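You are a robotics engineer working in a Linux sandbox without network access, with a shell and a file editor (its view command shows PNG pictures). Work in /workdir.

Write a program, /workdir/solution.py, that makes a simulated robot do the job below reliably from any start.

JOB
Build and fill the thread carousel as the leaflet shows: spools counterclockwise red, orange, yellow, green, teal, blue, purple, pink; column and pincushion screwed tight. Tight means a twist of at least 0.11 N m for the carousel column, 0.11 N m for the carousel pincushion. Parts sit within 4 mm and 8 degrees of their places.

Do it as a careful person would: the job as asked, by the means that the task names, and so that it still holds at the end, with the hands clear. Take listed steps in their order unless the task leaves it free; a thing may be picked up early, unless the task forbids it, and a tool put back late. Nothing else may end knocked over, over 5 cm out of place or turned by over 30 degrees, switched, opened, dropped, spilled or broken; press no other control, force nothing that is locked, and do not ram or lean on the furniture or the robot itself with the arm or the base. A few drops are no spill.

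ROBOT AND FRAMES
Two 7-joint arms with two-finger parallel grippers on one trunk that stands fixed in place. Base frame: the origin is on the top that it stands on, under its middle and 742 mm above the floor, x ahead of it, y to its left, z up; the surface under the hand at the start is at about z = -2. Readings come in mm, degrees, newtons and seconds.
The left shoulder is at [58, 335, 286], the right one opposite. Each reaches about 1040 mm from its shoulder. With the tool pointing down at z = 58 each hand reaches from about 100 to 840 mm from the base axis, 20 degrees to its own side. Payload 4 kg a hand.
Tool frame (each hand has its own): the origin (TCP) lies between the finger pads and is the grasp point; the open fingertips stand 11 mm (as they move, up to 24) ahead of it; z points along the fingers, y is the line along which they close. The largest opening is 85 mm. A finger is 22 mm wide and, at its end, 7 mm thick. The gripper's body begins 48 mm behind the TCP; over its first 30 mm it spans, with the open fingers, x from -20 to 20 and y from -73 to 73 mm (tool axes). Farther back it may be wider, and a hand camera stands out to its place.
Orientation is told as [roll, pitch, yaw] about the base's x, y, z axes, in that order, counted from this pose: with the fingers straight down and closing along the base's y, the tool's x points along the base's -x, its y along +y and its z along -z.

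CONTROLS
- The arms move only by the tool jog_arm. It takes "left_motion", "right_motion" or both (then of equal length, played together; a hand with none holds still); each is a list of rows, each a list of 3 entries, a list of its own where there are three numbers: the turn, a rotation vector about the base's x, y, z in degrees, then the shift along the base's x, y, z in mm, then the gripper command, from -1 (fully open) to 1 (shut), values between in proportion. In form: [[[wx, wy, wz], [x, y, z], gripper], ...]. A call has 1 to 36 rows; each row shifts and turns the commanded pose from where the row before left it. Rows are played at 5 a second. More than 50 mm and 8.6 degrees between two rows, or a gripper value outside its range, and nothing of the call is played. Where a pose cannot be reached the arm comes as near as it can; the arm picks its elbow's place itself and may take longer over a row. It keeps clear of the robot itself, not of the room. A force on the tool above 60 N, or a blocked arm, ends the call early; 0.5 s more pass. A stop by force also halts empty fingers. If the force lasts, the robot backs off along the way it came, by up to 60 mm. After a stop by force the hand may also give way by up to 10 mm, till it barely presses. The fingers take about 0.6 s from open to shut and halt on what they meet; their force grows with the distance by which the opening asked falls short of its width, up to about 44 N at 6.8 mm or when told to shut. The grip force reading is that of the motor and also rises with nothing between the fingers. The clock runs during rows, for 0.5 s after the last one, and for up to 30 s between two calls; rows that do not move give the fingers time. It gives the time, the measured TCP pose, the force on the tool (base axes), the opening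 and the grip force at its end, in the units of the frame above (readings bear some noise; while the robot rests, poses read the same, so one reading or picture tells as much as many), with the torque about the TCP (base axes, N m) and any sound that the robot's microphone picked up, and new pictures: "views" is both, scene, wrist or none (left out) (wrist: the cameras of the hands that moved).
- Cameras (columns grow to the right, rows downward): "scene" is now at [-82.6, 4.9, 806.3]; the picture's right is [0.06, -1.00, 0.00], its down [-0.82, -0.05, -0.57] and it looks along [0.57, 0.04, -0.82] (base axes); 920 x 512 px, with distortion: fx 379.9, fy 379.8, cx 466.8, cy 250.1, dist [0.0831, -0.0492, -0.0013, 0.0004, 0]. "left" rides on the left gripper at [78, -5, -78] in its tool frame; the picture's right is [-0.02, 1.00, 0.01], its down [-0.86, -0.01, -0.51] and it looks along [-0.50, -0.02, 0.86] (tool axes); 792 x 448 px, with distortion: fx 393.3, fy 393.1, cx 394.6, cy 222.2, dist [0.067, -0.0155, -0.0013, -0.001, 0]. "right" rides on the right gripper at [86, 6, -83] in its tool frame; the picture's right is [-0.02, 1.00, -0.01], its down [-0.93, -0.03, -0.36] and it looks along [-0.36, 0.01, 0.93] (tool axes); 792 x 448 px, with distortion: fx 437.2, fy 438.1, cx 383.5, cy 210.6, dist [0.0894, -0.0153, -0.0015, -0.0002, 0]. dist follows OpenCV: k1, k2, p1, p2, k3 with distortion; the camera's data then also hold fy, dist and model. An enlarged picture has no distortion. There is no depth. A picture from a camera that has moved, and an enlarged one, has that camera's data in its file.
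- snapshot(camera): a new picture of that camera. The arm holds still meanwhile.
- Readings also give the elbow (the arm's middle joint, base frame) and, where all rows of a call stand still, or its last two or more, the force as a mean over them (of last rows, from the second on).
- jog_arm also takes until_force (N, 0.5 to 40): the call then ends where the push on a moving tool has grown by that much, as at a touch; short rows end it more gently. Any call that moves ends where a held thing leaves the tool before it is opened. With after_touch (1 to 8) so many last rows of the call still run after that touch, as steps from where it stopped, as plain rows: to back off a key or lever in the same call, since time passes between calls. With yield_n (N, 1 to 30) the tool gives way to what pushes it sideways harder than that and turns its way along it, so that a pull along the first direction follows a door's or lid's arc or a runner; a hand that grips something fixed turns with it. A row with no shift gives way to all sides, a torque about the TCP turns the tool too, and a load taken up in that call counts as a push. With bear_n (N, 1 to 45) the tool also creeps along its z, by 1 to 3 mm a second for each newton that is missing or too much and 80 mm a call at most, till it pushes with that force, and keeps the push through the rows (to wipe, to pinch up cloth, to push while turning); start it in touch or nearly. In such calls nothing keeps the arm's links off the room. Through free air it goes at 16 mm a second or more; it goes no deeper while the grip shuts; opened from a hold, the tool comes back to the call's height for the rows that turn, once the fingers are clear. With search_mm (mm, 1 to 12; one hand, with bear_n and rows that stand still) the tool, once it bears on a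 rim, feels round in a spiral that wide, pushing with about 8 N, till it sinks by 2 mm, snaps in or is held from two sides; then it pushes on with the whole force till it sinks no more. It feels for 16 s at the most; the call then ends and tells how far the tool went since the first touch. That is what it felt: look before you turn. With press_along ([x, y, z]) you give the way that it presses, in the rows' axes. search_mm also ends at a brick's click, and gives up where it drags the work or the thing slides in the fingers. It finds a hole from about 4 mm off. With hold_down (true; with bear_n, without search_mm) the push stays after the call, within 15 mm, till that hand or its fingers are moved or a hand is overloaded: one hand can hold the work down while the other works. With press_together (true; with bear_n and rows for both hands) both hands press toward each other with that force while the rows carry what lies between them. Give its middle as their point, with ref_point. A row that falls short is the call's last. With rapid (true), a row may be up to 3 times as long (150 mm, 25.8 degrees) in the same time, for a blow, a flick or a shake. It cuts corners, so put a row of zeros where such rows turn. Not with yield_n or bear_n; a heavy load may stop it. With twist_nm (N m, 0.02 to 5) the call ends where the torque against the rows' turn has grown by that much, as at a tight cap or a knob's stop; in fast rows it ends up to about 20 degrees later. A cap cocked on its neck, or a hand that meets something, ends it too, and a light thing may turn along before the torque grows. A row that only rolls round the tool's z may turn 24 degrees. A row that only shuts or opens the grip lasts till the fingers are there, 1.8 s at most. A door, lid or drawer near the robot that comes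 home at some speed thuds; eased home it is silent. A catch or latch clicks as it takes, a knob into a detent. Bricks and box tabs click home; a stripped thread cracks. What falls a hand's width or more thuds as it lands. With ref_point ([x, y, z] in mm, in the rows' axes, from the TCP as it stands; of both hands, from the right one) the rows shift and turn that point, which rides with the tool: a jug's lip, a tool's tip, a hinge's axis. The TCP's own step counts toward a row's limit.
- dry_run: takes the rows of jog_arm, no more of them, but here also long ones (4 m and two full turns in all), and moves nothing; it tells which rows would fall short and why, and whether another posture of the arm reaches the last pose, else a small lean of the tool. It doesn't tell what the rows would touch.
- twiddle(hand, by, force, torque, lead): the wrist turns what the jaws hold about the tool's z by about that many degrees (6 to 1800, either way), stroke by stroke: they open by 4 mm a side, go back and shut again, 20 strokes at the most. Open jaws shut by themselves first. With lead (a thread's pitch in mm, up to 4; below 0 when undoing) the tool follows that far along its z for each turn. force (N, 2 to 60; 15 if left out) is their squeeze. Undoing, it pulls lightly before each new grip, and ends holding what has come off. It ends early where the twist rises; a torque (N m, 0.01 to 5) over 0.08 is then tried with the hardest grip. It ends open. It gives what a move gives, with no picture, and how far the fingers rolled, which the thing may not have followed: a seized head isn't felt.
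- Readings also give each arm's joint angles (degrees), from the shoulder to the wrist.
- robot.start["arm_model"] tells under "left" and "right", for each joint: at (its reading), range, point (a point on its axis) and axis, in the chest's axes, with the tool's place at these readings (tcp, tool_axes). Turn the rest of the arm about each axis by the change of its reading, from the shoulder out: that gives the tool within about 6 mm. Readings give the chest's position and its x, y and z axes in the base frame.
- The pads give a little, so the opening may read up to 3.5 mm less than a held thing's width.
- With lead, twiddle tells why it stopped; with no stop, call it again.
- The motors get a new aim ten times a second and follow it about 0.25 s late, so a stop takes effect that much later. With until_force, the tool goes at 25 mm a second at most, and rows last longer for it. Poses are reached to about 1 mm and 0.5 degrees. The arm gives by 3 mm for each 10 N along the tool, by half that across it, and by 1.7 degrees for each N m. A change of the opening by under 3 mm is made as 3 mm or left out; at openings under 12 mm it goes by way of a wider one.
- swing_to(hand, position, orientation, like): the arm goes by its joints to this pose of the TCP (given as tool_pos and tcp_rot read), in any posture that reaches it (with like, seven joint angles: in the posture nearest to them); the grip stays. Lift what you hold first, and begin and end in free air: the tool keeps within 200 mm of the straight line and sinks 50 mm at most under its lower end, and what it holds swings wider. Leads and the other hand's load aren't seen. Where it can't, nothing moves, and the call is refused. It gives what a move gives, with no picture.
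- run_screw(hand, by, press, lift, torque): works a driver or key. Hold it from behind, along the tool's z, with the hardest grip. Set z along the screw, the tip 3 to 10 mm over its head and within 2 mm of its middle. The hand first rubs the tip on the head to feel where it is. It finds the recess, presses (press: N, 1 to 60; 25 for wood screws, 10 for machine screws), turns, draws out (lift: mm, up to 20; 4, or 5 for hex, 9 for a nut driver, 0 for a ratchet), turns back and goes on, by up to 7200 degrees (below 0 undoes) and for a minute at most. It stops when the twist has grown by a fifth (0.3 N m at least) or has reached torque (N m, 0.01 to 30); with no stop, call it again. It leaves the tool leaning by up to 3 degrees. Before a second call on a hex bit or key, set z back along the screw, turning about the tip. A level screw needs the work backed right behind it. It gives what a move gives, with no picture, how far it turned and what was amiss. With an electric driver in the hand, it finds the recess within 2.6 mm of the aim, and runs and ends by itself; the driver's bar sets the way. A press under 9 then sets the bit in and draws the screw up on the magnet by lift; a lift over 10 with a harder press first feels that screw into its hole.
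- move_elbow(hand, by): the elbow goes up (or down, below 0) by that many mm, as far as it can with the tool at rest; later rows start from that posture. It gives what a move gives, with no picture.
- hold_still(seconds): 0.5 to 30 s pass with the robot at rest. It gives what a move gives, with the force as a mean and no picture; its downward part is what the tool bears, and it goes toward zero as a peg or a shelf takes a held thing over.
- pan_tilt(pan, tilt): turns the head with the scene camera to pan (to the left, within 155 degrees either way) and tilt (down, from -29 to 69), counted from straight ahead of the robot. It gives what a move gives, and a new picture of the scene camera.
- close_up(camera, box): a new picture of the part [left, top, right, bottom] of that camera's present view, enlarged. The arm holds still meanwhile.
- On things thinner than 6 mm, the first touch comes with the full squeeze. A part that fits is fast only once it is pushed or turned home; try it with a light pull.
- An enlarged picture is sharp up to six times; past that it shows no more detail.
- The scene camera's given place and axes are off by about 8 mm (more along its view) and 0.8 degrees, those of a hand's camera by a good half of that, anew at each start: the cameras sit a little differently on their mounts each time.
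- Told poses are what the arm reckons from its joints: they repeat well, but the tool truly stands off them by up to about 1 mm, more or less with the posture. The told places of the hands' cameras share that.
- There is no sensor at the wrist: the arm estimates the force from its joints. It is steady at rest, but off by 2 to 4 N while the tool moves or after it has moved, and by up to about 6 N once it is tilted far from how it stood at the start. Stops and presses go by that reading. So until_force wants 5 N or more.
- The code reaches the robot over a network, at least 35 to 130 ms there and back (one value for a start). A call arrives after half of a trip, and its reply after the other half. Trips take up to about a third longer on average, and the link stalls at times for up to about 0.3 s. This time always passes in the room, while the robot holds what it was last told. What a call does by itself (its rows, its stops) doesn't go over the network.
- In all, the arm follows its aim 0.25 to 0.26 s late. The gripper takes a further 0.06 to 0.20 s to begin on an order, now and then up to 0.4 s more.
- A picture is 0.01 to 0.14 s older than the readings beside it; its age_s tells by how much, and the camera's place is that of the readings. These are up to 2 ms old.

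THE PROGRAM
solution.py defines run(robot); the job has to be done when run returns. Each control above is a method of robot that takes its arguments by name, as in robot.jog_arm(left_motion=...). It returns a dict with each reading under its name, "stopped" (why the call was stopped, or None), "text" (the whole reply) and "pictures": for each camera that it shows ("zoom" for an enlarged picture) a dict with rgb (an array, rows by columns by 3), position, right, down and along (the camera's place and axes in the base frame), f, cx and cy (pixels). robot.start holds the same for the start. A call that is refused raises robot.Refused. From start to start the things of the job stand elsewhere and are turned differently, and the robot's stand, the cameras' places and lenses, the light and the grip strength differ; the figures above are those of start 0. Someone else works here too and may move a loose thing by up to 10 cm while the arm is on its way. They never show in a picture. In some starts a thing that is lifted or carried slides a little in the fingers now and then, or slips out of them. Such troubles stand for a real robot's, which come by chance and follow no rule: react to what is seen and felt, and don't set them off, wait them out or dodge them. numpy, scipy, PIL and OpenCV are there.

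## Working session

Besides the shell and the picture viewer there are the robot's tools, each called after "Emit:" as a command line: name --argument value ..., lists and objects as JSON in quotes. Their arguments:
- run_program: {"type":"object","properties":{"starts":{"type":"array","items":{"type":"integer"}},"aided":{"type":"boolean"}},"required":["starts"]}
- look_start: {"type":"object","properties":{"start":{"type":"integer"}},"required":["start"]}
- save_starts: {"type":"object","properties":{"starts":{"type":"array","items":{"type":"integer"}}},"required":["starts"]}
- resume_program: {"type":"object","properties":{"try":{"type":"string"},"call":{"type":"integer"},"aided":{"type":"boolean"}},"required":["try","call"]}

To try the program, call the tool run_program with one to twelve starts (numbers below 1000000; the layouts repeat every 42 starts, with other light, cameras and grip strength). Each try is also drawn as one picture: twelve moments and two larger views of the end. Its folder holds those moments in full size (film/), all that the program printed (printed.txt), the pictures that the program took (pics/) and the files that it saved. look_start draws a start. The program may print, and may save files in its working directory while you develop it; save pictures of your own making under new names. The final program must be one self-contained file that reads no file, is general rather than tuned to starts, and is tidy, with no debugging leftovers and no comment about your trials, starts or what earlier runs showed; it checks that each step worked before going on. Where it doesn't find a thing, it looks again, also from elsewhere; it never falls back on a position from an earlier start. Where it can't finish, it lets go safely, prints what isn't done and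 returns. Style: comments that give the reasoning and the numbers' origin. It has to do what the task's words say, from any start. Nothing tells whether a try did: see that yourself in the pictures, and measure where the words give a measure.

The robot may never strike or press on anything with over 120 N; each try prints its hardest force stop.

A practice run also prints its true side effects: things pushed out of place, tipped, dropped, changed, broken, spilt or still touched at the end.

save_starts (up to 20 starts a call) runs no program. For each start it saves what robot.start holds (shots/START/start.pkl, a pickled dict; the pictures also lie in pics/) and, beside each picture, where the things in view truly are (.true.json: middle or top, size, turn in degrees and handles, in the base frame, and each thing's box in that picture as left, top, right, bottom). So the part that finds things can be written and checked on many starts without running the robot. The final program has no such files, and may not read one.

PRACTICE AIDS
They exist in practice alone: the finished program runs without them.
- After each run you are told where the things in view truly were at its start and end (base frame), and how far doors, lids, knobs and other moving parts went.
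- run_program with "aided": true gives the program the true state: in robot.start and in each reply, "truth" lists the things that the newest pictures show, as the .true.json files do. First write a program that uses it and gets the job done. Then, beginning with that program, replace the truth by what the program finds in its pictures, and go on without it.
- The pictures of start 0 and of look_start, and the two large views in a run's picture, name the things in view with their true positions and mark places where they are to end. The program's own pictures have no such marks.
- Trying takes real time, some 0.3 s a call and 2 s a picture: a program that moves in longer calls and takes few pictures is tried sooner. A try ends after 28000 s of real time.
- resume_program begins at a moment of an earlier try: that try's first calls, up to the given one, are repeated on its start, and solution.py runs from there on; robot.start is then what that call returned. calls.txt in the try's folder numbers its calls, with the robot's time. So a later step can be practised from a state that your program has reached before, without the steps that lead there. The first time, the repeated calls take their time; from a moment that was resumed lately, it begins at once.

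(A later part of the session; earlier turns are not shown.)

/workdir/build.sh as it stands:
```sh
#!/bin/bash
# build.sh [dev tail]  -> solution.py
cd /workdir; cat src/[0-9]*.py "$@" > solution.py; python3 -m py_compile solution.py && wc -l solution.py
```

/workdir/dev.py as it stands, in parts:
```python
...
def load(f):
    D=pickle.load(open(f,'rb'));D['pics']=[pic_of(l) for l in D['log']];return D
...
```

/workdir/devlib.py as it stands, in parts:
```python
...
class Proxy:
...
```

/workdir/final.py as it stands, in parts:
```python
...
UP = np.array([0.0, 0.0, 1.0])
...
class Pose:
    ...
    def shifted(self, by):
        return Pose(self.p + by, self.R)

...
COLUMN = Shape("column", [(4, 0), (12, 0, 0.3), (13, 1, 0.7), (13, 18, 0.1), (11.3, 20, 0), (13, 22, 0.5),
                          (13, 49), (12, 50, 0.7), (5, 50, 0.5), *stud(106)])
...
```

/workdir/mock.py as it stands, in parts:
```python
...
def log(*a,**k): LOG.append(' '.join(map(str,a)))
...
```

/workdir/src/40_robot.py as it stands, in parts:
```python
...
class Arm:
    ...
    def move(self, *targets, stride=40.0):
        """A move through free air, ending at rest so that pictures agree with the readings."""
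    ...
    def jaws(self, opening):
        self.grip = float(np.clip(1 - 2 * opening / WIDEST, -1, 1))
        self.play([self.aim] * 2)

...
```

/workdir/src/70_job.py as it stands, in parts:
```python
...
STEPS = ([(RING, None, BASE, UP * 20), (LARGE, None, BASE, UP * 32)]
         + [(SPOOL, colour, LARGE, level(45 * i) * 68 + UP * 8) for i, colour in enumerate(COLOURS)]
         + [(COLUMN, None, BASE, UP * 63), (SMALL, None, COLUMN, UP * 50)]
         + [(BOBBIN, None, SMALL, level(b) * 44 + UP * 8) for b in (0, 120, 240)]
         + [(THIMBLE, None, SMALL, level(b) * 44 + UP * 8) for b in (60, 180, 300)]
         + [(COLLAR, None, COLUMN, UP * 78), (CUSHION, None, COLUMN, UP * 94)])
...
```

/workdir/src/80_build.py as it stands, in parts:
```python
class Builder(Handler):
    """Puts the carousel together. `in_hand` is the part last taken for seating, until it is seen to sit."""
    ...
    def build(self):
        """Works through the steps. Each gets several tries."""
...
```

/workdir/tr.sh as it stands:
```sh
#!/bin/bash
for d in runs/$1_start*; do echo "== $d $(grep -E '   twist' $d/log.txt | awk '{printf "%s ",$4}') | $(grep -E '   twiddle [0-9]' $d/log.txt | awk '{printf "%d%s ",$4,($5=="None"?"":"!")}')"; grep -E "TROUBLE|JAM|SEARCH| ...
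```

```bash
cd /workdir && cat > tail_x.py <<'E'
def run(robot):
    global PX
    cv2.setNumThreads(1)
    PX=Proxy(robot)
    slip_on=Builder.slip_on;once=[1]
    def sliding(self,arm,index):
        if arm.load.shape is COLUMN and once and once.pop():
            arm.move(arm.aim.shifted(-UP*17));part,arm.load=arm.load,None;arm.jaws(40)
            arm.move(arm.aim.shifted(UP*(18+int(robot.start['left_tool_pos'][0]*10)%25)));arm.load=part;arm.jaws(0)
        return slip_on(self,arm,index)
    Builder.slip_on=sliding
    job=Builder(PX)
    try:
        job.build();log('END',job.steps_done,'of',len(STEPS),level=0)
    except BaseException: log(traceback.format_exc(),level=1);log(traceback.format_exc().split('\n')[-2],level=0)
E
./build.sh devlib.py tail_x.py; export OMP_NUM_THREADS=1 OPENBLAS_NUM_THREADS=1; nohup nice timeout 3300 python3 mock.py 'range(106,166)' > o1.txt 2>&1 &
```

```text
2110 solution.py
```

Emit:
run_program --starts '[28,70,112]' --aided true

```text
start 28: the program ran to its end; ended at 1704 s after 688 calls; force stops 0; side effects: none; picture: runs/032_start28/film.png
truly, at the start (base frame, mm): carousel base middle [398.0, -55.0, 44.0], turned 40.0 degrees; bearing ring middle [804.0, -187.0, 9.0], turned 13.0 degrees; large turntable middle [588.0, -242.0, 26.0], turned 137.0 degrees; carousel spool middle [336.0, 353.0, 28.0], turned -66.0 degrees; carousel spool middle [391.0, 113.0, 28.0], turned 115.0 degrees; carousel spool middle [307.0, 248.0, 28.0], turned 148.0 degrees; carousel spool middle [274.0, 65.0, 28.0], turned 61.0 degrees; carousel spool middle [388.0, 209.0, 28.0], turned -37.0 degrees; carousel spool middle [414.0, 294.0, 28.0], turned 3.0 degrees; carousel spool middle [460.0, 287.0, 11.0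], turned -47.0 degrees; carousel spool middle [280.0, 186.0, 28.0], turned -67.0 degrees; small turntable middle [159.0, 205.0, 20.0], turned 82.0 degrees; carousel bobbin middle [617.0, -59.0, 12.0], turned -174.0 degrees; carousel thimble middle [484.0, 157.0, 17.0], turned -77.0 degrees; carousel bobbin middle [344.0, 82.0, 12.0], turned 162.0 degrees; carousel thimble middle [277.0, 142.0, 17.0], turned 48.0 degrees
truly, at the end (base frame, mm): carousel base middle [398.0, -55.0, 44.0], turned 40.0 degrees; bearing ring middle [398.0, -55.0, 32.0], turned 94.0 degrees; large turntable middle [397.0, -55.0, 58.0], turned 170.0 degrees; carousel spool middle [410.0, 11.0, 69.0], turned 162.0 degrees; carousel spool middle [359.0, 0.0, 69.0], turned 107.0 degrees; carousel spool middle [330.0, -43.0, 69.0], turned 128.0 degrees; carousel spool middle [341.0, -94.0, 69.0], turned 61.0 degrees; carousel spool middle [385.0, -123.0, 69.0], turned -98.0 degrees; carousel spool middle [436.0, -111.0, 69.0], turned 3.0 degrees; carousel spool middle [464.0, -67.0, 69.0], turned 139.0 degrees; carousel spool middle [452.0, -17.0, 69.0], turned -28.0 degrees; small turntable middle [159.0, 205.0, 20.0], turned 82.0 degrees; carousel bobbin middle [617.0, -59.0, 12.0], turned -174.0 degrees; carousel thimble middle [484.0, 157.0, 17.0], turned -77.0 degrees; carousel bobbin middle [344.0, 82.0, 12.0], turned 162.0 degrees; carousel thimble middle [277.0, 142.0, 17.0], turned 48.0 degrees
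[412] PARK [ 82.4  33.8 -10.8  95.3  27.2  45.4  -9. ]
[452] PARK [89.3 33.3 -3.7 96.6 26.2 43.7 -6.5]
[491] PARK [87.5 33.3 -6.9 96.8 29.3 44.4 -8.7]
[530] PARK [86.8 33.4 -7.3 96.5 28.4 44.3 -8.1]
[569] PARK [88.2 33.4 -7.  96.8 30.4 44.8 -8.5]
[608] PARK [87.1 33.4 -7.5 96.6 29.5 44.7 -8.2]
[647] PARK [86.7 33.6 -7.5 96.3 28.8 44.7 -8.6]
[686] PARK [87.5 33.4 -7.6 96.4 29.7 45.3 -8.1]
Stopped because the right hand did not get to [118. 192. 143.]. Not yet on the carousel: small turntable, bobbin, bobbin, bobbin, thimble, thimble, thimble, collar, pincushion.
[688] END 11 of 20

start 70: the program ran to its end; ended at 1686 s after 664 calls; force stops 0; side effects: none; picture: runs/032_start70/film.png
truly, at the start (base frame, mm): carousel base middle [398.0, -55.0, 44.0], turned 40.0 degrees; bearing ring middle [804.0, -187.0, 9.0], turned 13.0 degrees; large turntable middle [588.0, -242.0, 26.0], turned 137.0 degrees; carousel spool middle [336.0, 353.0, 28.0], turned -66.0 degrees; carousel spool middle [391.0, 114.0, 28.0], turned 115.0 degrees; carousel spool middle [307.0, 248.0, 28.0], turned 148.0 degrees; carousel spool middle [273.0, 65.0, 28.0], turned 61.0 degrees; carousel spool middle [388.0, 210.0, 28.0], turned -37.0 degrees; carousel spool middle [414.0, 294.0, 28.0], turned 3.0 degrees; carousel spool middle [460.0, 287.0, 11.0], turned -47.0 degrees; carousel spool middle [280.0, 186.0, 28.0], turned -67.0 degrees; small turntable middle [159.0, 205.0, 20.0], turned 82.0 degrees; carousel bobbin middle [617.0, -59.0, 12.0], turned -174.0 degrees; carousel thimble middle [484.0, 157.0, 17.0], turned -77.0 degrees; carousel bobbin middle [344.0, 82.0, 12.0], turned 162.0 degrees; carousel thimble middle [277.0, 142.0, 17.0], turned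 48.0 degrees
truly, at the end (base frame, mm): carousel base middle [398.0, -55.0, 44.0], turned 40.0 degrees; bearing ring middle [398.0, -55.0, 32.0], turned 86.0 degrees; large turntable middle [397.0, -56.0, 58.0], turned 169.0 degrees; carousel spool middle [410.0, 11.0, 69.0], turned 15.0 degrees; carousel spool middle [359.0, 0.0, 69.0], turned 115.0 degrees; carousel spool middle [330.0, -43.0, 69.0], turned 128.0 degrees; carousel spool middle [341.0, -94.0, 69.0], turned 58.0 degrees; carousel spool middle [385.0, -123.0, 69.0], turned -88.0 degrees; carousel spool middle [436.0, -111.0, 69.0], turned -17.0 degrees; carousel spool middle [464.0, -67.0, 69.0], turned 146.0 degrees; carousel spool middle [453.0, -17.0, 69.0], turned -28.0 degrees; small turntable middle [159.0, 205.0, 20.0], turned 82.0 degrees; carousel bobbin middle [617.0, -59.0, 12.0], turned -174.0 degrees; carousel thimble middle [484.0, 157.0, 17.0], turned -77.0 degrees; carousel bobbin middle [344.0, 82.0, 12.0], turned 162.0 degrees; carousel thimble middle [277.0, 142.0, 17.0], turned 48.0 degrees
Stopped because the right hand did not get to [113. 218. 140.]. Not yet on the carousel: small turntable, bobbin, bobbin, bobbin, thimble, thimble, thimble, collar, pincushion.
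[664] END 11 of 20

start 112: the program ran to its end; ended at 1610 s after 690 calls; force stops 0; side effects: none; picture: runs/032_start112/film.png
truly, at the start (base frame, mm): carousel base middle [398.0, -55.0, 44.0], turned 40.0 degrees; bearing ring middle [804.0, -187.0, 9.0], turned 13.0 degrees; large turntable middle [588.0, -242.0, 26.0], turned 137.0 degrees; carousel spool middle [336.0, 353.0, 28.0], turned -66.0 degrees; carousel spool middle [391.0, 114.0, 28.0], turned 115.0 degrees; carousel spool middle [307.0, 248.0, 28.0], turned 148.0 degrees; carousel spool middle [273.0, 65.0, 28.0], turned 61.0 degrees; carousel spool middle [388.0, 210.0, 28.0], turned -37.0 degrees; carousel spool middle [414.0, 294.0, 28.0], turned 3.0 degrees; carousel spool middle [460.0, 287.0, 11.0], turned -47.0 degrees; carousel spool middle [280.0, 186.0, 28.0], turned -67.0 degrees; small turntable middle [159.0, 205.0, 20.0], turned 82.0 degrees; carousel bobbin middle [617.0, -59.0, 12.0], turned -174.0 degrees; carousel thimble middle [484.0, 157.0, 17.0], turned -77.0 degrees; carousel bobbin middle [344.0, 82.0, 12.0], turned 162.0 degrees; carousel thimble middle [277.0, 142.0, 17.0], turned 48.0 degrees
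truly, at the end (base frame, mm): carousel base middle [398.0, -54.0, 44.0], turned 34.0 degrees; large turntable middle [398.0, -54.0, 58.0], turned 150.0 degrees; carousel spool middle [431.0, 5.0, 69.0], turned 52.0 degrees; carousel spool middle [380.0, 12.0, 69.0], turned 116.0 degrees; carousel spool middle [339.0, -20.0, 69.0], turned 47.0 degrees; carousel spool middle [332.0, -72.0, 69.0], turned -33.0 degrees; carousel spool middle [364.0, -112.0, 69.0], turned -56.0 degrees; carousel spool middle [415.0, -119.0, 69.0], turned -106.0 degrees; carousel spool middle [456.0, -87.0, 69.0], turned -101.0 degrees; small turntable middle [398.0, -54.0, 133.0], turned 33.0 degrees; carousel bobbin middle [359.0, -35.0, 133.0], turned 160.0 degrees; carousel thimble middle [361.0, -78.0, 138.0], turned -93.0 degrees; carousel bobbin middle [434.0, -31.0, 133.0], turned 156.0 degrees; carousel thimble middle [395.0, -11.0, 138.0], turned 69.0 degrees; carousel bobbin middle [400.0, -98.0, 133.0], turned -71.0 degrees; carousel thimble middle [437.0, -74.0, 138.0], turned -76.0 degrees
[690] END 20 of 20
```

```bash
cd /workdir && cat o1.txt | tail -80 && ./tr.sh 032 | head -80
```

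```text
106 L22 mat[492.  63.] -30 base[503.  83.] done 20 calls 388 puts 5 spins 0 ridge=74 bend=19 nb=21 tw=27 far=20 near=313 141s 
107 L1 mat[493.   1.] 28 base[449. -65.] done 20 calls 405 puts 6 spins 0 ridge=83 bend=23 nb=18 tw=37 far=17 near=239 135s 
108 L13 mat[ 460. -141.] -33 base[452. -97.] done 1 calls 55 puts 0 spins 0 ridge=148 bend=24 nb=31 tw=86 far=38 near=298 189s TROUBLE there is no room on the mat for the large turntable
109 L12 mat[506.  66.] -35 base[483.  65.] done 20 calls 410 puts 8 spins 0 ridge=82 bend=26 nb=23 tw=86 far=17 near=394 95s 
110 L10 mat[542. -25.] 26 base[609.  58.] done 20 calls 371 puts 3 spins 0 ridge=111 bend=22 nb=9 tw=32 far=11 near=349 133s 
111 L21 mat[632. -78.] 13 base[648. -72.] done 20 calls 459 puts 11 spins 1 ridge=98 bend=31 nb=22 tw=34 far=15 near=443 160s 
112 L1 mat[516.  69.] 8 base[452.  22.] done 20 calls 409 puts 7 spins 0 ridge=90 bend=19 nb=18 tw=29 far=31 near=339 124s 
113 L12 mat[593.  52.] -15 base[571.  43.] done 20 calls 445 puts 11 spins 0 ridge=100 bend=35 nb=21 tw=64 far=14 near=457 117s 
114 L21 mat[532.  58.] -8 base[550.  57.] done 20 calls 387 puts 5 spins 0 ridge=92 bend=25 nb=16 tw=35 far=21 near=373 89s 
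115 L26 mat[ 620. -100.] 2 base[660. -61.] done 20 calls 409 puts 3 spins 5 ridge=92 bend=34 nb=20 tw=52 far=17 near=447 85s 
116 L0 mat[424. 172.] 24 base[389. 125.] done 20 calls 409 puts 7 spins 0 ridge=74 bend=18 nb=12 tw=42 far=23 near=259 147s 
117 L25 mat[504. -79.] 24 base[485. -73.] done 20 calls 364 puts 3 spins 0 ridge=84 bend=18 nb=26 tw=86 far=17 near=316 79s 
118 L26 mat[591.  72.] -9 base[638. 103.] done 20 calls 371 puts 4 spins 0 ridge=90 bend=31 nb=21 tw=71 far=9 near=433 103s 
119 L27 mat[ 577. -190.] 8 base[ 542. -191.] done 20 calls 373 puts 4 spins 0 ridge=84 bend=30 nb=24 tw=35 far=17 near=450 92s 
120 L24 mat[523.  25.] 5 base[507.  13.] done 20 calls 367 puts 3 spins 0 ridge=107 bend=24 nb=26 tw=30 far=24 near=362 79s 
121 L16 mat[439. 130.] 10 base[473. 145.] done 20 calls 412 puts 7 spins 0 ridge=72 bend=19 nb=21 tw=39 far=18 near=325 123s 
122 L26 mat[ 501. -100.] 9 base[536. -57.] done 20 calls 330 puts 0 spins 0 ridge=86 bend=22 nb=33 tw=86 far=31 near=353 83s 
123 L10 mat[596. 156.] 2 base[691. 205.] done 20 calls 392 puts 5 spins 1 ridge=78 bend=28 nb=19 tw=41 far=10 near=399 112s 
124 L22 mat[547. 176.] -39 base[560. 193.] done 20 calls 405 puts 7 spins 0 ridge=69 bend=22 nb=21 tw=30 far=14 near=330 132s 
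125 L2 mat[548. 105.] -30 base[570.  75.] done 20 calls 400 puts 6 spins 0 ridge=72 bend=27 nb=21 tw=28 far=17 near=382 88s 
126 L24 mat[ 509. -150.] 34 base[ 501. -168.] done 20 calls 396 puts 6 spins 0 ridge=71 bend=20 nb=27 tw=44 far=20 near=287 81s 
127 L15 mat[531. -99.] 27 base[475. -78.] done 20 calls 387 puts 5 spins 0 ridge=90 bend=25 nb=23 tw=28 far=17 near=263 78s 
128 L11 mat[503. -35.] 44 base[499. -54.] done 20 calls 383 puts 5 spins 0 ridge=84 bend=26 nb=22 tw=61 far=17 near=370 92s 
129 L17 mat[524.  20.] -34 base[614. -28.] done 20 calls 357 puts 2 spins 0 ridge=102 bend=20 nb=20 tw=86 far=14 near=340 75s 
130 L15 mat[494.  -8.] -19 base[471.  47.] done 20 calls 389 puts 5 spins 0 ridge=79 bend=23 nb=20 tw=28 far=21 near=311 88s 
131 L0 mat[457. 126.] 15 base[415.  85.] done 20 calls 397 puts 5 spins 0 ridge=101 bend=18 nb=9 tw=44 far=25 near=302 94s 
132 L3 mat[601.  44.] 5 base[612.  36.] done 20 calls 397 puts 6 spins 0 ridge=86 bend=20 nb=21 tw=69 far=17 near=426 114s 
133 L13 mat[504. -56.] 9 base[468. -28.] done 20 calls 364 puts 3 spins 0 ridge=114 bend=23 nb=16 tw=29 far=23 near=313 92s 
134 L0 mat[560. -10.] -6 base[506. -33.] done 20 calls 404 puts 6 spins 0 ridge=81 bend=31 nb=23 tw=52 far=17 near=427 98s 
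135 L7 mat[611.  35.] 7 base[604.  48.] done 20 calls 400 puts 6 spins 0 ridge=100 bend=29 nb=18 tw=47 far=4 near=402 96s 
136 L0 mat[573.  24.] -11 base[518.   5.] done 20 calls 416 puts 7 spins 0 ridge=97 bend=25 nb=21 tw=61 far=17 near=436 100s 
137 L24 mat[490. -10.] 8 base[475. -23.] done 20 calls 369 puts 3 spins 0 ridge=84 bend=22 nb=20 tw=30 far=17 near=349 79s 
138 L15 mat[609.  37.] 18 base[557.  67.] done 20 calls 441 puts 10 spins 0 ridge=77 bend=19 nb=12 tw=39 far=9 near=325 123s 
139 L22 mat[433.  62.] 58 base[414.  73.] done 20 calls 413 puts 7 spins 0 ridge=82 bend=23 nb=14 tw=50 far=9 near=261 114s 
140 L19 mat[536.  83.] -33 base[510.  73.] done 20 calls 397 puts 6 spins 0 ridge=92 bend=20 nb=19 tw=59 far=17 near=328 120s 
141 L21 mat[512.  40.] -14 base[529.  38.] done 20 calls 387 puts 5 spins 0 ridge=68 bend=25 nb=11 tw=31 far=34 near=375 98s 
142 L16 mat[ 592. -111.] 15 base[625. -92.] done 20 calls 439 puts 10 spins 0 ridge=103 bend=22 nb=26 tw=50 far=17 near=439 137s 
143 L8 mat[562. 153.] -14 base[539. 172.] done 20 calls 429 puts 9 spins 0 ridge=79 bend=31 nb=9 tw=50 far=-3 near=422 116s 
144 L18 mat[563. 111.] -2 base[497.  83.] done 20 calls 391 puts 5 spins 0 ridge=64 bend=28 nb=19 tw=47 far=17 near=406 89s 
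145 L7 mat[ 628. -189.] 1 base[ 621. -175.] done 20 calls 410 puts 8 spins 0 ridge=90 bend=33 nb=22 tw=86 far=17 near=447 101s 
146 L29 mat[583. -35.] -5 base[566. -56.] done 20 calls 381 puts 4 spins 0 ridge=86 bend=30 nb=20 tw=49 far=17 near=436 92s 
147 L11 mat[585.  53.] 6 base[569.  41.] done 20 calls 388 puts 5 spins 0 ridge=112 bend=25 nb=22 tw=64 far=17 near=379 75s 
148 L17 mat[515.  95.] 20 base[607. 139.] done 20 calls 396 puts 6 spins 0 ridge=94 bend=19 nb=22 tw=86 far=10 near=304 106s 
149 L20 mat[544. -57.] 29 base[553. -86.] done 20 calls 412 puts 8 spins 0 ridge=79 bend=22 nb=20 tw=29 far=10 near=335 85s 
150 L3 mat[588.  -5.] 9 base[601. -12.] done 20 calls 395 puts 6 spins 0 ridge=76 bend=30 nb=21 tw=71 far=13 near=412 102s 
151 L26 mat[635.  36.] -9 base[682.  67.] done 14 calls 338 puts 5 spins 3 ridge=120 bend=36 nb=19 tw=86 far=12 near=467 93s TROUBLE the small turntable is out of reach
== runs/032_start112 0.24 0.30 0.57  | 940 682! 940 476! 
[106 272s] TROUBLE the large turntable is not where it was
[361 749s] TROUBLE the column slipped
[574 1268s] TROUBLE the right hand did not get to [205.  92.  49.]
== runs/032_start28 0.17 0.12 0.14  | 930 682! 2! 
[327 678s] TROUBLE the column slipped
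[410 988s] TROUBLE the right hand did not get to [118. 193. 142.]
[412 990s] PARK [ 82.4  33.8 -10.8  95.3  27.2  45.4  -9. ]
[450 1096s] TROUBLE the right hand did not get to [118. 192. 142.]
[452 1098s] PARK [89.3 33.3 -3.7 96.6 26.2 43.7 -6.5]
[489 1194s] TROUBLE the right hand did not get to [118. 192. 142.]
[491 1196s] PARK [87.5 33.3 -6.9 96.8 29.3 44.4 -8.7]
[528 1291s] TROUBLE the right hand did not get to [118. 192. 143.]
[530 1292s] PARK [86.8 33.4 -7.3 96.5 28.4 44.3 -8.1]
[567 1392s] TROUBLE the right hand did not get to [118. 192. 143.]
[569 1394s] PARK [88.2 33.4 -7.  96.8 30.4 44.8 -8.5]
[606 1490s] TROUBLE the right hand did not get to [118. 192. 142.]
[608 1492s] PARK [87.1 33.4 -7.5 96.6 29.5 44.7 -8.2]
[645 1596s] TROUBLE the right hand did not get to [118. 193. 142.]
[647 1597s] PARK [86.7 33.6 -7.5 96.3 28.8 44.7 -8.6]
[684 1695s] TROUBLE the right hand did not get to [118. 192. 143.]
[686 1697s] PARK [87.5 33.4 -7.6 96.4 29.7 45.3 -8.1]
== runs/032_start70 0.13 0.12 0.11  | 930 682! 2! 
[325 671s] TROUBLE the column slipped
[407 981s] TROUBLE the right hand did not get to [113. 218. 140.]
[444 1083s] TROUBLE the right hand did not get to [113. 218. 140.]
[481 1184s] TROUBLE the right hand did not get to [113. 218. 140.]
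[517 1280s] TROUBLE the right hand did not get to [113. 218. 140.]
[553 1378s] TROUBLE the right hand did not get to [113. 218. 140.]
[589 1474s] TROUBLE the right hand did not get to [113. 218. 140.]
[626 1577s] TROUBLE the right hand did not get to [113. 218. 140.]
[662 1677s] TROUBLE the right hand did not get to [113. 218. 140.]
```

```bash
cd /workdir && cat src/00_head* src/40_robot*
```

```text
"""Builds and fills the thread carousel.

Every part is a turned body of known size, so it is found by fitting its outline to the edges in
enlarged pictures. The cameras are first calibrated on the carousel's base. A survey then finds all
parts, and each step of the leaflet goes the same way: look closely at the part, take it (standing
it up or passing it on first, if need be), see how it sits in the fingers, look at its pin, lower it
by touch, screw it tight if it has a thread, and see that it is seated. Whatever goes wrong raises
`Trouble`; the robot then frees its hand, surveys the bench anew and tries that step again.

Lengths are in mm and angles in degrees, in the robot's base frame unless said otherwise.
"""
import copy
import itertools

import cv2
import numpy as np
from scipy.optimize import least_squares, linear_sum_assignment
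from scipy.spatial.transform import Rotation

DEBUG = False #DEV
def log(*a, level=1): print(*a) #DEV


# ---------------------------------------------------------------- the robot

class Trouble(Exception):
    """A step did not work out; the job takes stock and tries again."""


DOWN = np.diag([-1.0, 1.0, -1.0])         # the tool's axes at roll = pitch = yaw = 0
UPPER_ARM, FOREARM, HAND = 421, 314, 310  # mm between the joints, from robot.start["arm_model"]
HOME_JOINTS = [-27, 11, 0, 95, 0, 74, 27]   # either arm at its home pose, with the elbow up
WIDEST, EMPTY = 85.0, 4.0                 # the full opening, and one that is under any part's width
PITCH = 1.25                              # mm; both threads are M8
TIGHT, TIGHTEN = 0.11, 0.2                # N m: what the job asks, and that with twice the reading's noise
TOUCH = 9.0                               # N; the force reading wanders by up to 4 N in a move


def attitude(yaw, back=UP):
    """The tool's axes at this yaw, with the wrist in the direction `back` from the fingers."""
    return turn(swing(UP, back)) @ turn(UP * yaw) @ DOWN


def lean_and_yaw(R):
    lean = swing(UP, -R[:, 2])
    return lean, bearing((turn(-lean) @ R @ DOWN)[:, 0])


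def tip_reach(opening):
    """How far the fingertips stand ahead of the TCP: they swing on 57.5 mm links, from 11 to 24 mm."""
    return np.sqrt(57.5 ** 2 - (opening / 2 - 5.7) ** 2) - 33.0


def finger_boxes(opening):
    """Both fingers as boxes (low and high corner, tool frame): the pad, then its rib and links in steps."""
    inner, tip = opening / 2, tip_reach(opening)
    steps = [(11, 8, 0, 38), (8, 15, 4, 14), (11, 21, 14, 25), (14, 27, 25, 36), (20, 33, 36, 55)]
    boxes = [[(-x, inner, tip - far), (x, inner + thick, tip - near)] for x, thick, near, far in steps]
    boxes = np.array(boxes + [[(-20, 8, -95), (20, 75, tip - 55)]], float)
    mirrored = boxes.copy()
    mirrored[:, :, 1] = -boxes[:, ::-1, 1]
    return np.concatenate([boxes, mirrored])


# The palm, the gripper's body, the wrist, and the housings on its two sides, each with some mm to spare.
HAND_BOXES = np.array([[(-20, -40, -64), (20, 40, -48)], [(-40, -45, -140), (40, 45, -62)],
                       [(-52, -52, -360), (52, 52, -125)], [(-74, -24, -140), (-35, 24, -80)],
                       [(30, -50, -178), (90, 50, -128)]], float)


def corners(boxes):
    choice = np.array(list(itertools.product((0, 1), repeat=3)))
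    return np.reshape(boxes, (-1, 2, 3))[:, choice, [0, 1, 2]].reshape(-1, 3)


class Camera:
    """Takes enlarged pictures. `error` leads from its told pose to its true one."""

    def __init__(self, robot, name):
        self.robot, self.name = robot, name
        self.lens = robot.start["pictures"][name]
        self.size = np.array(self.lens["rgb"].shape[1::-1])
        self.told = camera_pose(self.lens)
        self.error = Pose()

    def shoot(self, points):
        """A picture just wide enough for these points, enlarged six times at most."""
        q = (self.told @ self.error).into(points)
        flat = np.clip(q[:, :2] / np.maximum(q[:, 2:], 1.0), -1.3, 1.3)
        r2 = np.minimum((flat ** 2).sum(1, keepdims=True), 1.5)
        k1, k2 = self.lens["dist"][:2]
        pixels = flat * (1 + k1 * r2 + k2 * r2 ** 2) * self.lens["f"] + [self.lens["cx"], self.lens["cy"]]
        low, high = np.clip(pixels.min(0), 0, self.size), np.clip(pixels.max(0), 0, self.size)
        half = self.size / 2 * np.clip(((high - low) / self.size).max(), 1 / 6, 1.0)
        centre = np.clip((low + high) / 2, half, self.size - half)
        box = np.r_[centre - half, centre + half].round(2).tolist()
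        return Picture(self.robot.close_up(camera=self.name, box=box)["pictures"]["zoom"], self.error)


def ball(centre, radius):
    return centre + radius * unit([d for d in itertools.product((-1, 0, 1), repeat=3) if any(d)])


class Arm:
    """One arm with its gripper and camera. `aim` is the commanded pose, `tool` the measured one.
    `load` is the part in the fingers, if any, and `held` its pose in the tool frame.
    After a slip that pose is the lowest it may have, and `slack` is how much higher it may be."""

    def __init__(self, robot, side):
        self.robot, self.side = robot, side
        self.home = Pose([400, 500 if side == "left" else -500, 300], attitude(180))
        model = robot.start["arm_model"][side]
        self.shoulder = np.add(robot.start["chest position"], model["point"][1])
        self.other_arm = np.linspace(self.shoulder, self.home.p, 8)[:, :2] * [1, -1]  # parked, seen from above
        self.ridge = np.empty((0, 3))  # points on the easel's top, once that has been found
        self.roll_sign = np.sign(np.dot(model["axis"][6], model["tool_axes"][2]))
        self.camera = Camera(robot, side)
        self.mount, self.load, self.held, self.slack = Pose(), None, Pose(), 0.0
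        self.read(robot.start)
        self.mount = self.tool.inverse() @ camera_pose(self.camera.lens)
        self.read(robot.start)
        self.aim, self.grip = self.tool, -1.0

    def read(self, reply):
        def get(name):
            return np.array(reply[f"{self.side}_{name}"], float)
        self.tool = Pose(get("tool_pos"), Rotation.from_euler("xyz", get("tcp_rot"), degrees=True).as_matrix() @ DOWN)
        self.opening, self.torque = float(get("opening")), get("torque")
        self.force = get("wrist_force") #DEV
        self.joints, self.elbow = get("joint angles"), get("elbow")
        self.camera.told = self.tool @ self.mount
        if self.load:
            self.load.pose = self.tool @ self.held
        return reply

    @property
    def eye(self):
        """The camera's true pose in the tool frame."""
        return self.mount @ self.camera.error

    def boxes(self, opening):
        camera = [[(35, self.eye.p[1] - 20, -128), self.eye.p + [24, 20, 9]]]
        return np.concatenate([finger_boxes(opening), HAND_BOXES, camera])

    def posture(self, tool):
        """Elbow, wrist, wrist bend and wrist twist (joints 6 and 7) with the elbow straight up."""
        wrist = tool.p - HAND * tool.axis
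        span = min(norm(wrist - self.shoulder), UPPER_ARM + FOREARM - 0.1)
        out = unit(wrist - self.shoulder)
        foot = (span ** 2 + UPPER_ARM ** 2 - FOREARM ** 2) / (2 * span)
        elbow = self.shoulder + foot * out + np.sqrt(max(UPPER_ARM ** 2 - foot ** 2, 0)) * unit(UP - out * out[2])
        forearm = unit(wrist - elbow)
        return elbow, wrist, angle(forearm, tool.axis), bearing(forearm @ tool.R)

    def stretch(self, tool):
        """How far the wrist is from the ends of its reach (230 and 735 mm) and from the other arm, and the
        links (46 mm in radius) from the easel's top: 1 or more is comfortable, 0 the limit."""
        elbow, wrist, _, _ = self.posture(tool)
        span = norm(wrist - self.shoulder)
        links = np.linspace([self.shoulder, elbow], [elbow, wrist], 15).reshape(-1, 1, 3)
        return min((725 - span) / 25, (span - 230) / 50, (norm(self.other_arm - wrist[:2]).min() - 150) / 40,
                   (norm(links - self.ridge).min(initial=np.inf) - 55) / 15)

    def drawn_in(self, tool):
        """The pose, moved level towards the shoulder as far as the arm's length asks."""
        out = tool.p - HAND * tool.axis - self.shoulder
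        excess = norm(out[:2]) - np.sqrt(max(718 ** 2 - out[2] ** 2, 0))
        return tool.shifted(-unit(out * [1, 1, 0]) * max(excess, 0))

    def ease(self, tool):
        """The same for all of the arm: the wrist bends by 117 degrees at most; it and the forearm twist by 175."""
        elbow, wrist, bend, twist = self.posture(tool)
        sideways = angle(np.cross(elbow - self.shoulder, wrist - elbow), np.cross(wrist - elbow, tool.axis))
        return min(self.stretch(tool), (112 - bend) / 10, (bend - 15) / 15,
                   (160 - abs(twist)) / 25, (135 - sideways) / 25)

    def strain(self, tool):
        """Ranks poses: low for those that are comfortable and near the present one."""
        return abs(self.posture(tool)[3] - self.posture(self.aim)[3]) / 150 - min(self.ease(tool), 1.5)

    def way(self, start, end, stride=40.0):
        """Poses from one to the other, a row apart, turning the way that the wrist allows."""
        (lean0, yaw0), (lean1, yaw1) = lean_and_yaw(start.R), lean_and_yaw(end.R)
        free = self.posture(end)[3] - self.posture(start)[3]
        free += bearing(end.p - self.shoulder) - bearing(start.p - self.shoulder)
        spin = free + wrap(yaw1 - yaw0 - free)
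        # The pace swells and fades (1.4 times the mean at most); a row may turn 8.6 degrees.
        count = int(1.4 * max(norm(end.p - start.p) / stride, np.hypot(spin, 1.5 * norm(lean1 - lean0)) / 7.5)) + 1
        time = np.arange(1, count + 1) / count
        return [Pose(start.p + s * (end.p - start.p),
                     turn(lean0 + s * (lean1 - lean0)) @ turn(UP * (yaw0 + s * spin)) @ DOWN)
                for s in time - 0.4 * np.sin(2 * np.pi * time) / (2 * np.pi)]

    def play(self, poses, **options):
        """Plays the poses as rows. Tells whether they all ran, with no stop and none out of reach."""
        for first in range(0, len(poses), 36):
            chunk = poses[first:first + 36]
            rows = [[rotvec_of(b.R @ a.R.T).tolist(), (b.p - a.p).tolist(), self.grip]
                    for a, b in zip([self.aim] + chunk, chunk)]
            reply = self.read(self.robot.jog_arm(**{f"{self.side}_motion": rows}, **options))
            self.aim = chunk[-1]
            self.check_load()
            if reply["stopped"] or "out of reach" in reply["text"]:
                self.aim = self.tool
                return False
        return True

    def take(self, part):
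        self.load, self.held, self.slack = part, self.tool.inverse() @ part.pose, 0.0

    def check_load(self):
        """Fingers that close further have lost their part, or have caught it again by a slimmer place."""
        part = self.load
        if part and self.opening < (EMPTY if self.slack else width_of(part.shape, self.held) - 7):
            self.aim, self.slack = self.tool, part.shape.height / 2
            self.held = self.held.shifted(-self.slack * self.tool.R[2])
            if self.opening < EMPTY:
                self.load = None
            raise Trouble(f"the {part} slipped")

    def go(self, *targets, stride=40.0, **options):
        poses = []
        for target in targets:
            poses += self.way(poses[-1] if poses else self.aim, target, stride)
        return self.play(poses, **options)

    def move(self, *targets, stride=40.0):
        """A move through free air, ending at rest so that pictures agree with the readings."""
        arrived = self.go(*targets, targets[-1], stride=stride)
        if arrived and norm(self.tool.p - self.aim.p) > 2.5:
            log(f"LAG {self.tool.p - self.aim.p} {self.joints}") #DEV
            arrived = self.play([self.aim] * 4)
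            log(f"LAG {self.tool.p - self.aim.p} {self.force}") #DEV
        # Rows are relative, and stops reset the commanded pose, so the readings keep `aim` from drifting.
        miss = self.tool.p - self.aim.p
        self.aim = self.aim.turned(0.4 * rotvec_of(self.tool.R @ self.aim.R.T), self.aim.p).shifted(0.4 * miss)
        if not arrived or norm(miss) > 6:
            raise Trouble(f"the {self.side} hand did not get to {targets[-1].p.round()}")

    def feel(self, target, slow=0.0):
        """A straight move that ends at a touch; gives how far short the tool stayed. Its first `slow` mm
        and its last few are crept, as a stop comes a quarter of a second late. By then a part
        may have slipped over the chamfer that it touched, so the move goes on as long as it gains."""
        way = unit(target.p - self.aim.p)
        short = (target.p - self.aim.p) @ way
        for _ in range(4):
            marks = [0.0]
            while marks[-1] < short:
                marks.append(marks[-1] + (4.5 if slow <= marks[-1] < short - 7 else 1.5))
            free = self.play([target.shifted(-way * max(short - mark, 0)) for mark in marks], until_force=TOUCH)
            before, short, slow = short, (target.p - self.tool.p) @ way, 7.0
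            if not free:
                self.aim = target.shifted(-way * short)
            if free or short < 2 or before - short < 2:
                break
        return short

    def trim(self, target):
        """Comes down to the target in three steps, taking out the millimetre by which the joints stick."""
        for share in (1 / 3, 1 / 2, 1):
            miss = target.p - self.tool.p
            self.play([Pose(self.aim.p + miss * [0.8, 0.8, share], target.R)])

    def jaws(self, opening):
        self.grip = float(np.clip(1 - 2 * opening / WIDEST, -1, 1))
        self.play([self.aim] * 2)

    def roll(self, degrees):
        """Turns the hand about its own axis, which takes the last joint alone."""
        count = int(abs(degrees) / 8) + 2
        self.play([self.aim.spun(degrees * i / count) for i in range(1, count + 1)])

    def twiddle(self, degrees):
        """Screws the part in by this much at most. Tells whether it came tight on the way.
        The fingers end open and turned as they began."""
        wrist = self.joints[6]
        for _ in range(5):  # a call lasts a minute, or two and a half turns, at most
            reply = self.read(self.robot.twiddle(hand=self.side, by=min(degrees, 1800),
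                                                 force=10, torque=TIGHTEN, lead=PITCH))
            degrees -= abs(reply["fingers rolled"])
            log(f"   twiddle {abs(reply['fingers rolled'])} {reply['stopped']} at {self.tool.p} j7 {self.joints[6]}", level=2) #DEV
            if reply["stopped"] or degrees < 30:
                break
        self.aim = self.tool
        self.jaws(HOLDS[self.load.shape][0] + 10)
        self.roll(self.roll_sign * (wrist - self.joints[6]))
        log(f"   wrist {wrist} {self.joints[6]}", level=2) #DEV
        return "torque" in (reply["stopped"] or "")

    def twist(self, degrees):
        """The twist that the part between the fingers withstands when they turn on it. The reading's
        offset stays put while the arm rests, so the twist is what vanishes when they let go."""
        opening = self.opening
        self.roll(-degrees)
        self.jaws(0)
        self.roll(degrees)
        held = self.torque[2]
        self.jaws(opening)
        log(f"   twist {held - self.torque[2]:.2f}", level=2) #DEV
        return held - self.torque[2]

    def raise_elbow(self):
        """The elbow drifts sideways over many moves; up is where `posture` expects it."""
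        elbow = self.posture(self.tool)[0]
        if norm(elbow - self.elbow) > 90:
            self.read(self.robot.move_elbow(hand=self.side, by=float(elbow[2] - self.elbow[2] + 5)))

    def loosen(self):
        """Takes wrist and elbow away from the ends of their joints, with the fingers staying where they are."""
        if abs(self.joints[6]) > 150:
            self.roll(-self.roll_sign * np.sign(self.joints[6]) * 40)
        self.raise_elbow()

    def unwind(self):
        """Swings to the home posture, which has all joints far from their ends. It wants free air."""
        if self.joints[5] < 0:
            # A wrist that is bent the wrong way swings back only where it is almost straight.
            straight = Pose(self.shoulder + [580, 0, 90], attitude(180, [-0.77, 0, 0.64]))
            self.swing_to(straight, self.joints.tolist())
            self.swing_to(straight, HOME_JOINTS)
        self.swing_to(self.home, HOME_JOINTS)

    def swing_to(self, tool, like):
        orientation = Rotation.from_matrix(tool.R @ DOWN).as_euler("xyz", degrees=True).tolist()
        self.read(self.robot.swing_to(hand=self.side, position=tool.p.tolist(), orientation=orientation, like=like))
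        log("SWING", self.tool.p, self.joints) #DEV
        self.aim = self.tool

    def go_home(self, *by_way_of):
        self.move(*by_way_of, self.home)
        if np.abs(self.joints - HOME_JOINTS).max() > 50:
            self.unwind()

    def view(self, point, distance, twist=0.0, back=UP):
        """The tool pose that puts the point in the middle of the picture, at that distance."""
        R = attitude(bearing(point - self.shoulder) + 180 + twist, back)
        return Pose(point - R @ self.eye.out(UP * distance), R)

    def shoot(self, points):
        picture = self.camera.shoot(points)
        for box in finger_boxes(self.opening):
            if box[0, 2] > -90:
                picture.cover(self.tool.out(corners(box + [[-0.7], [0.7]])))
        return picture
```

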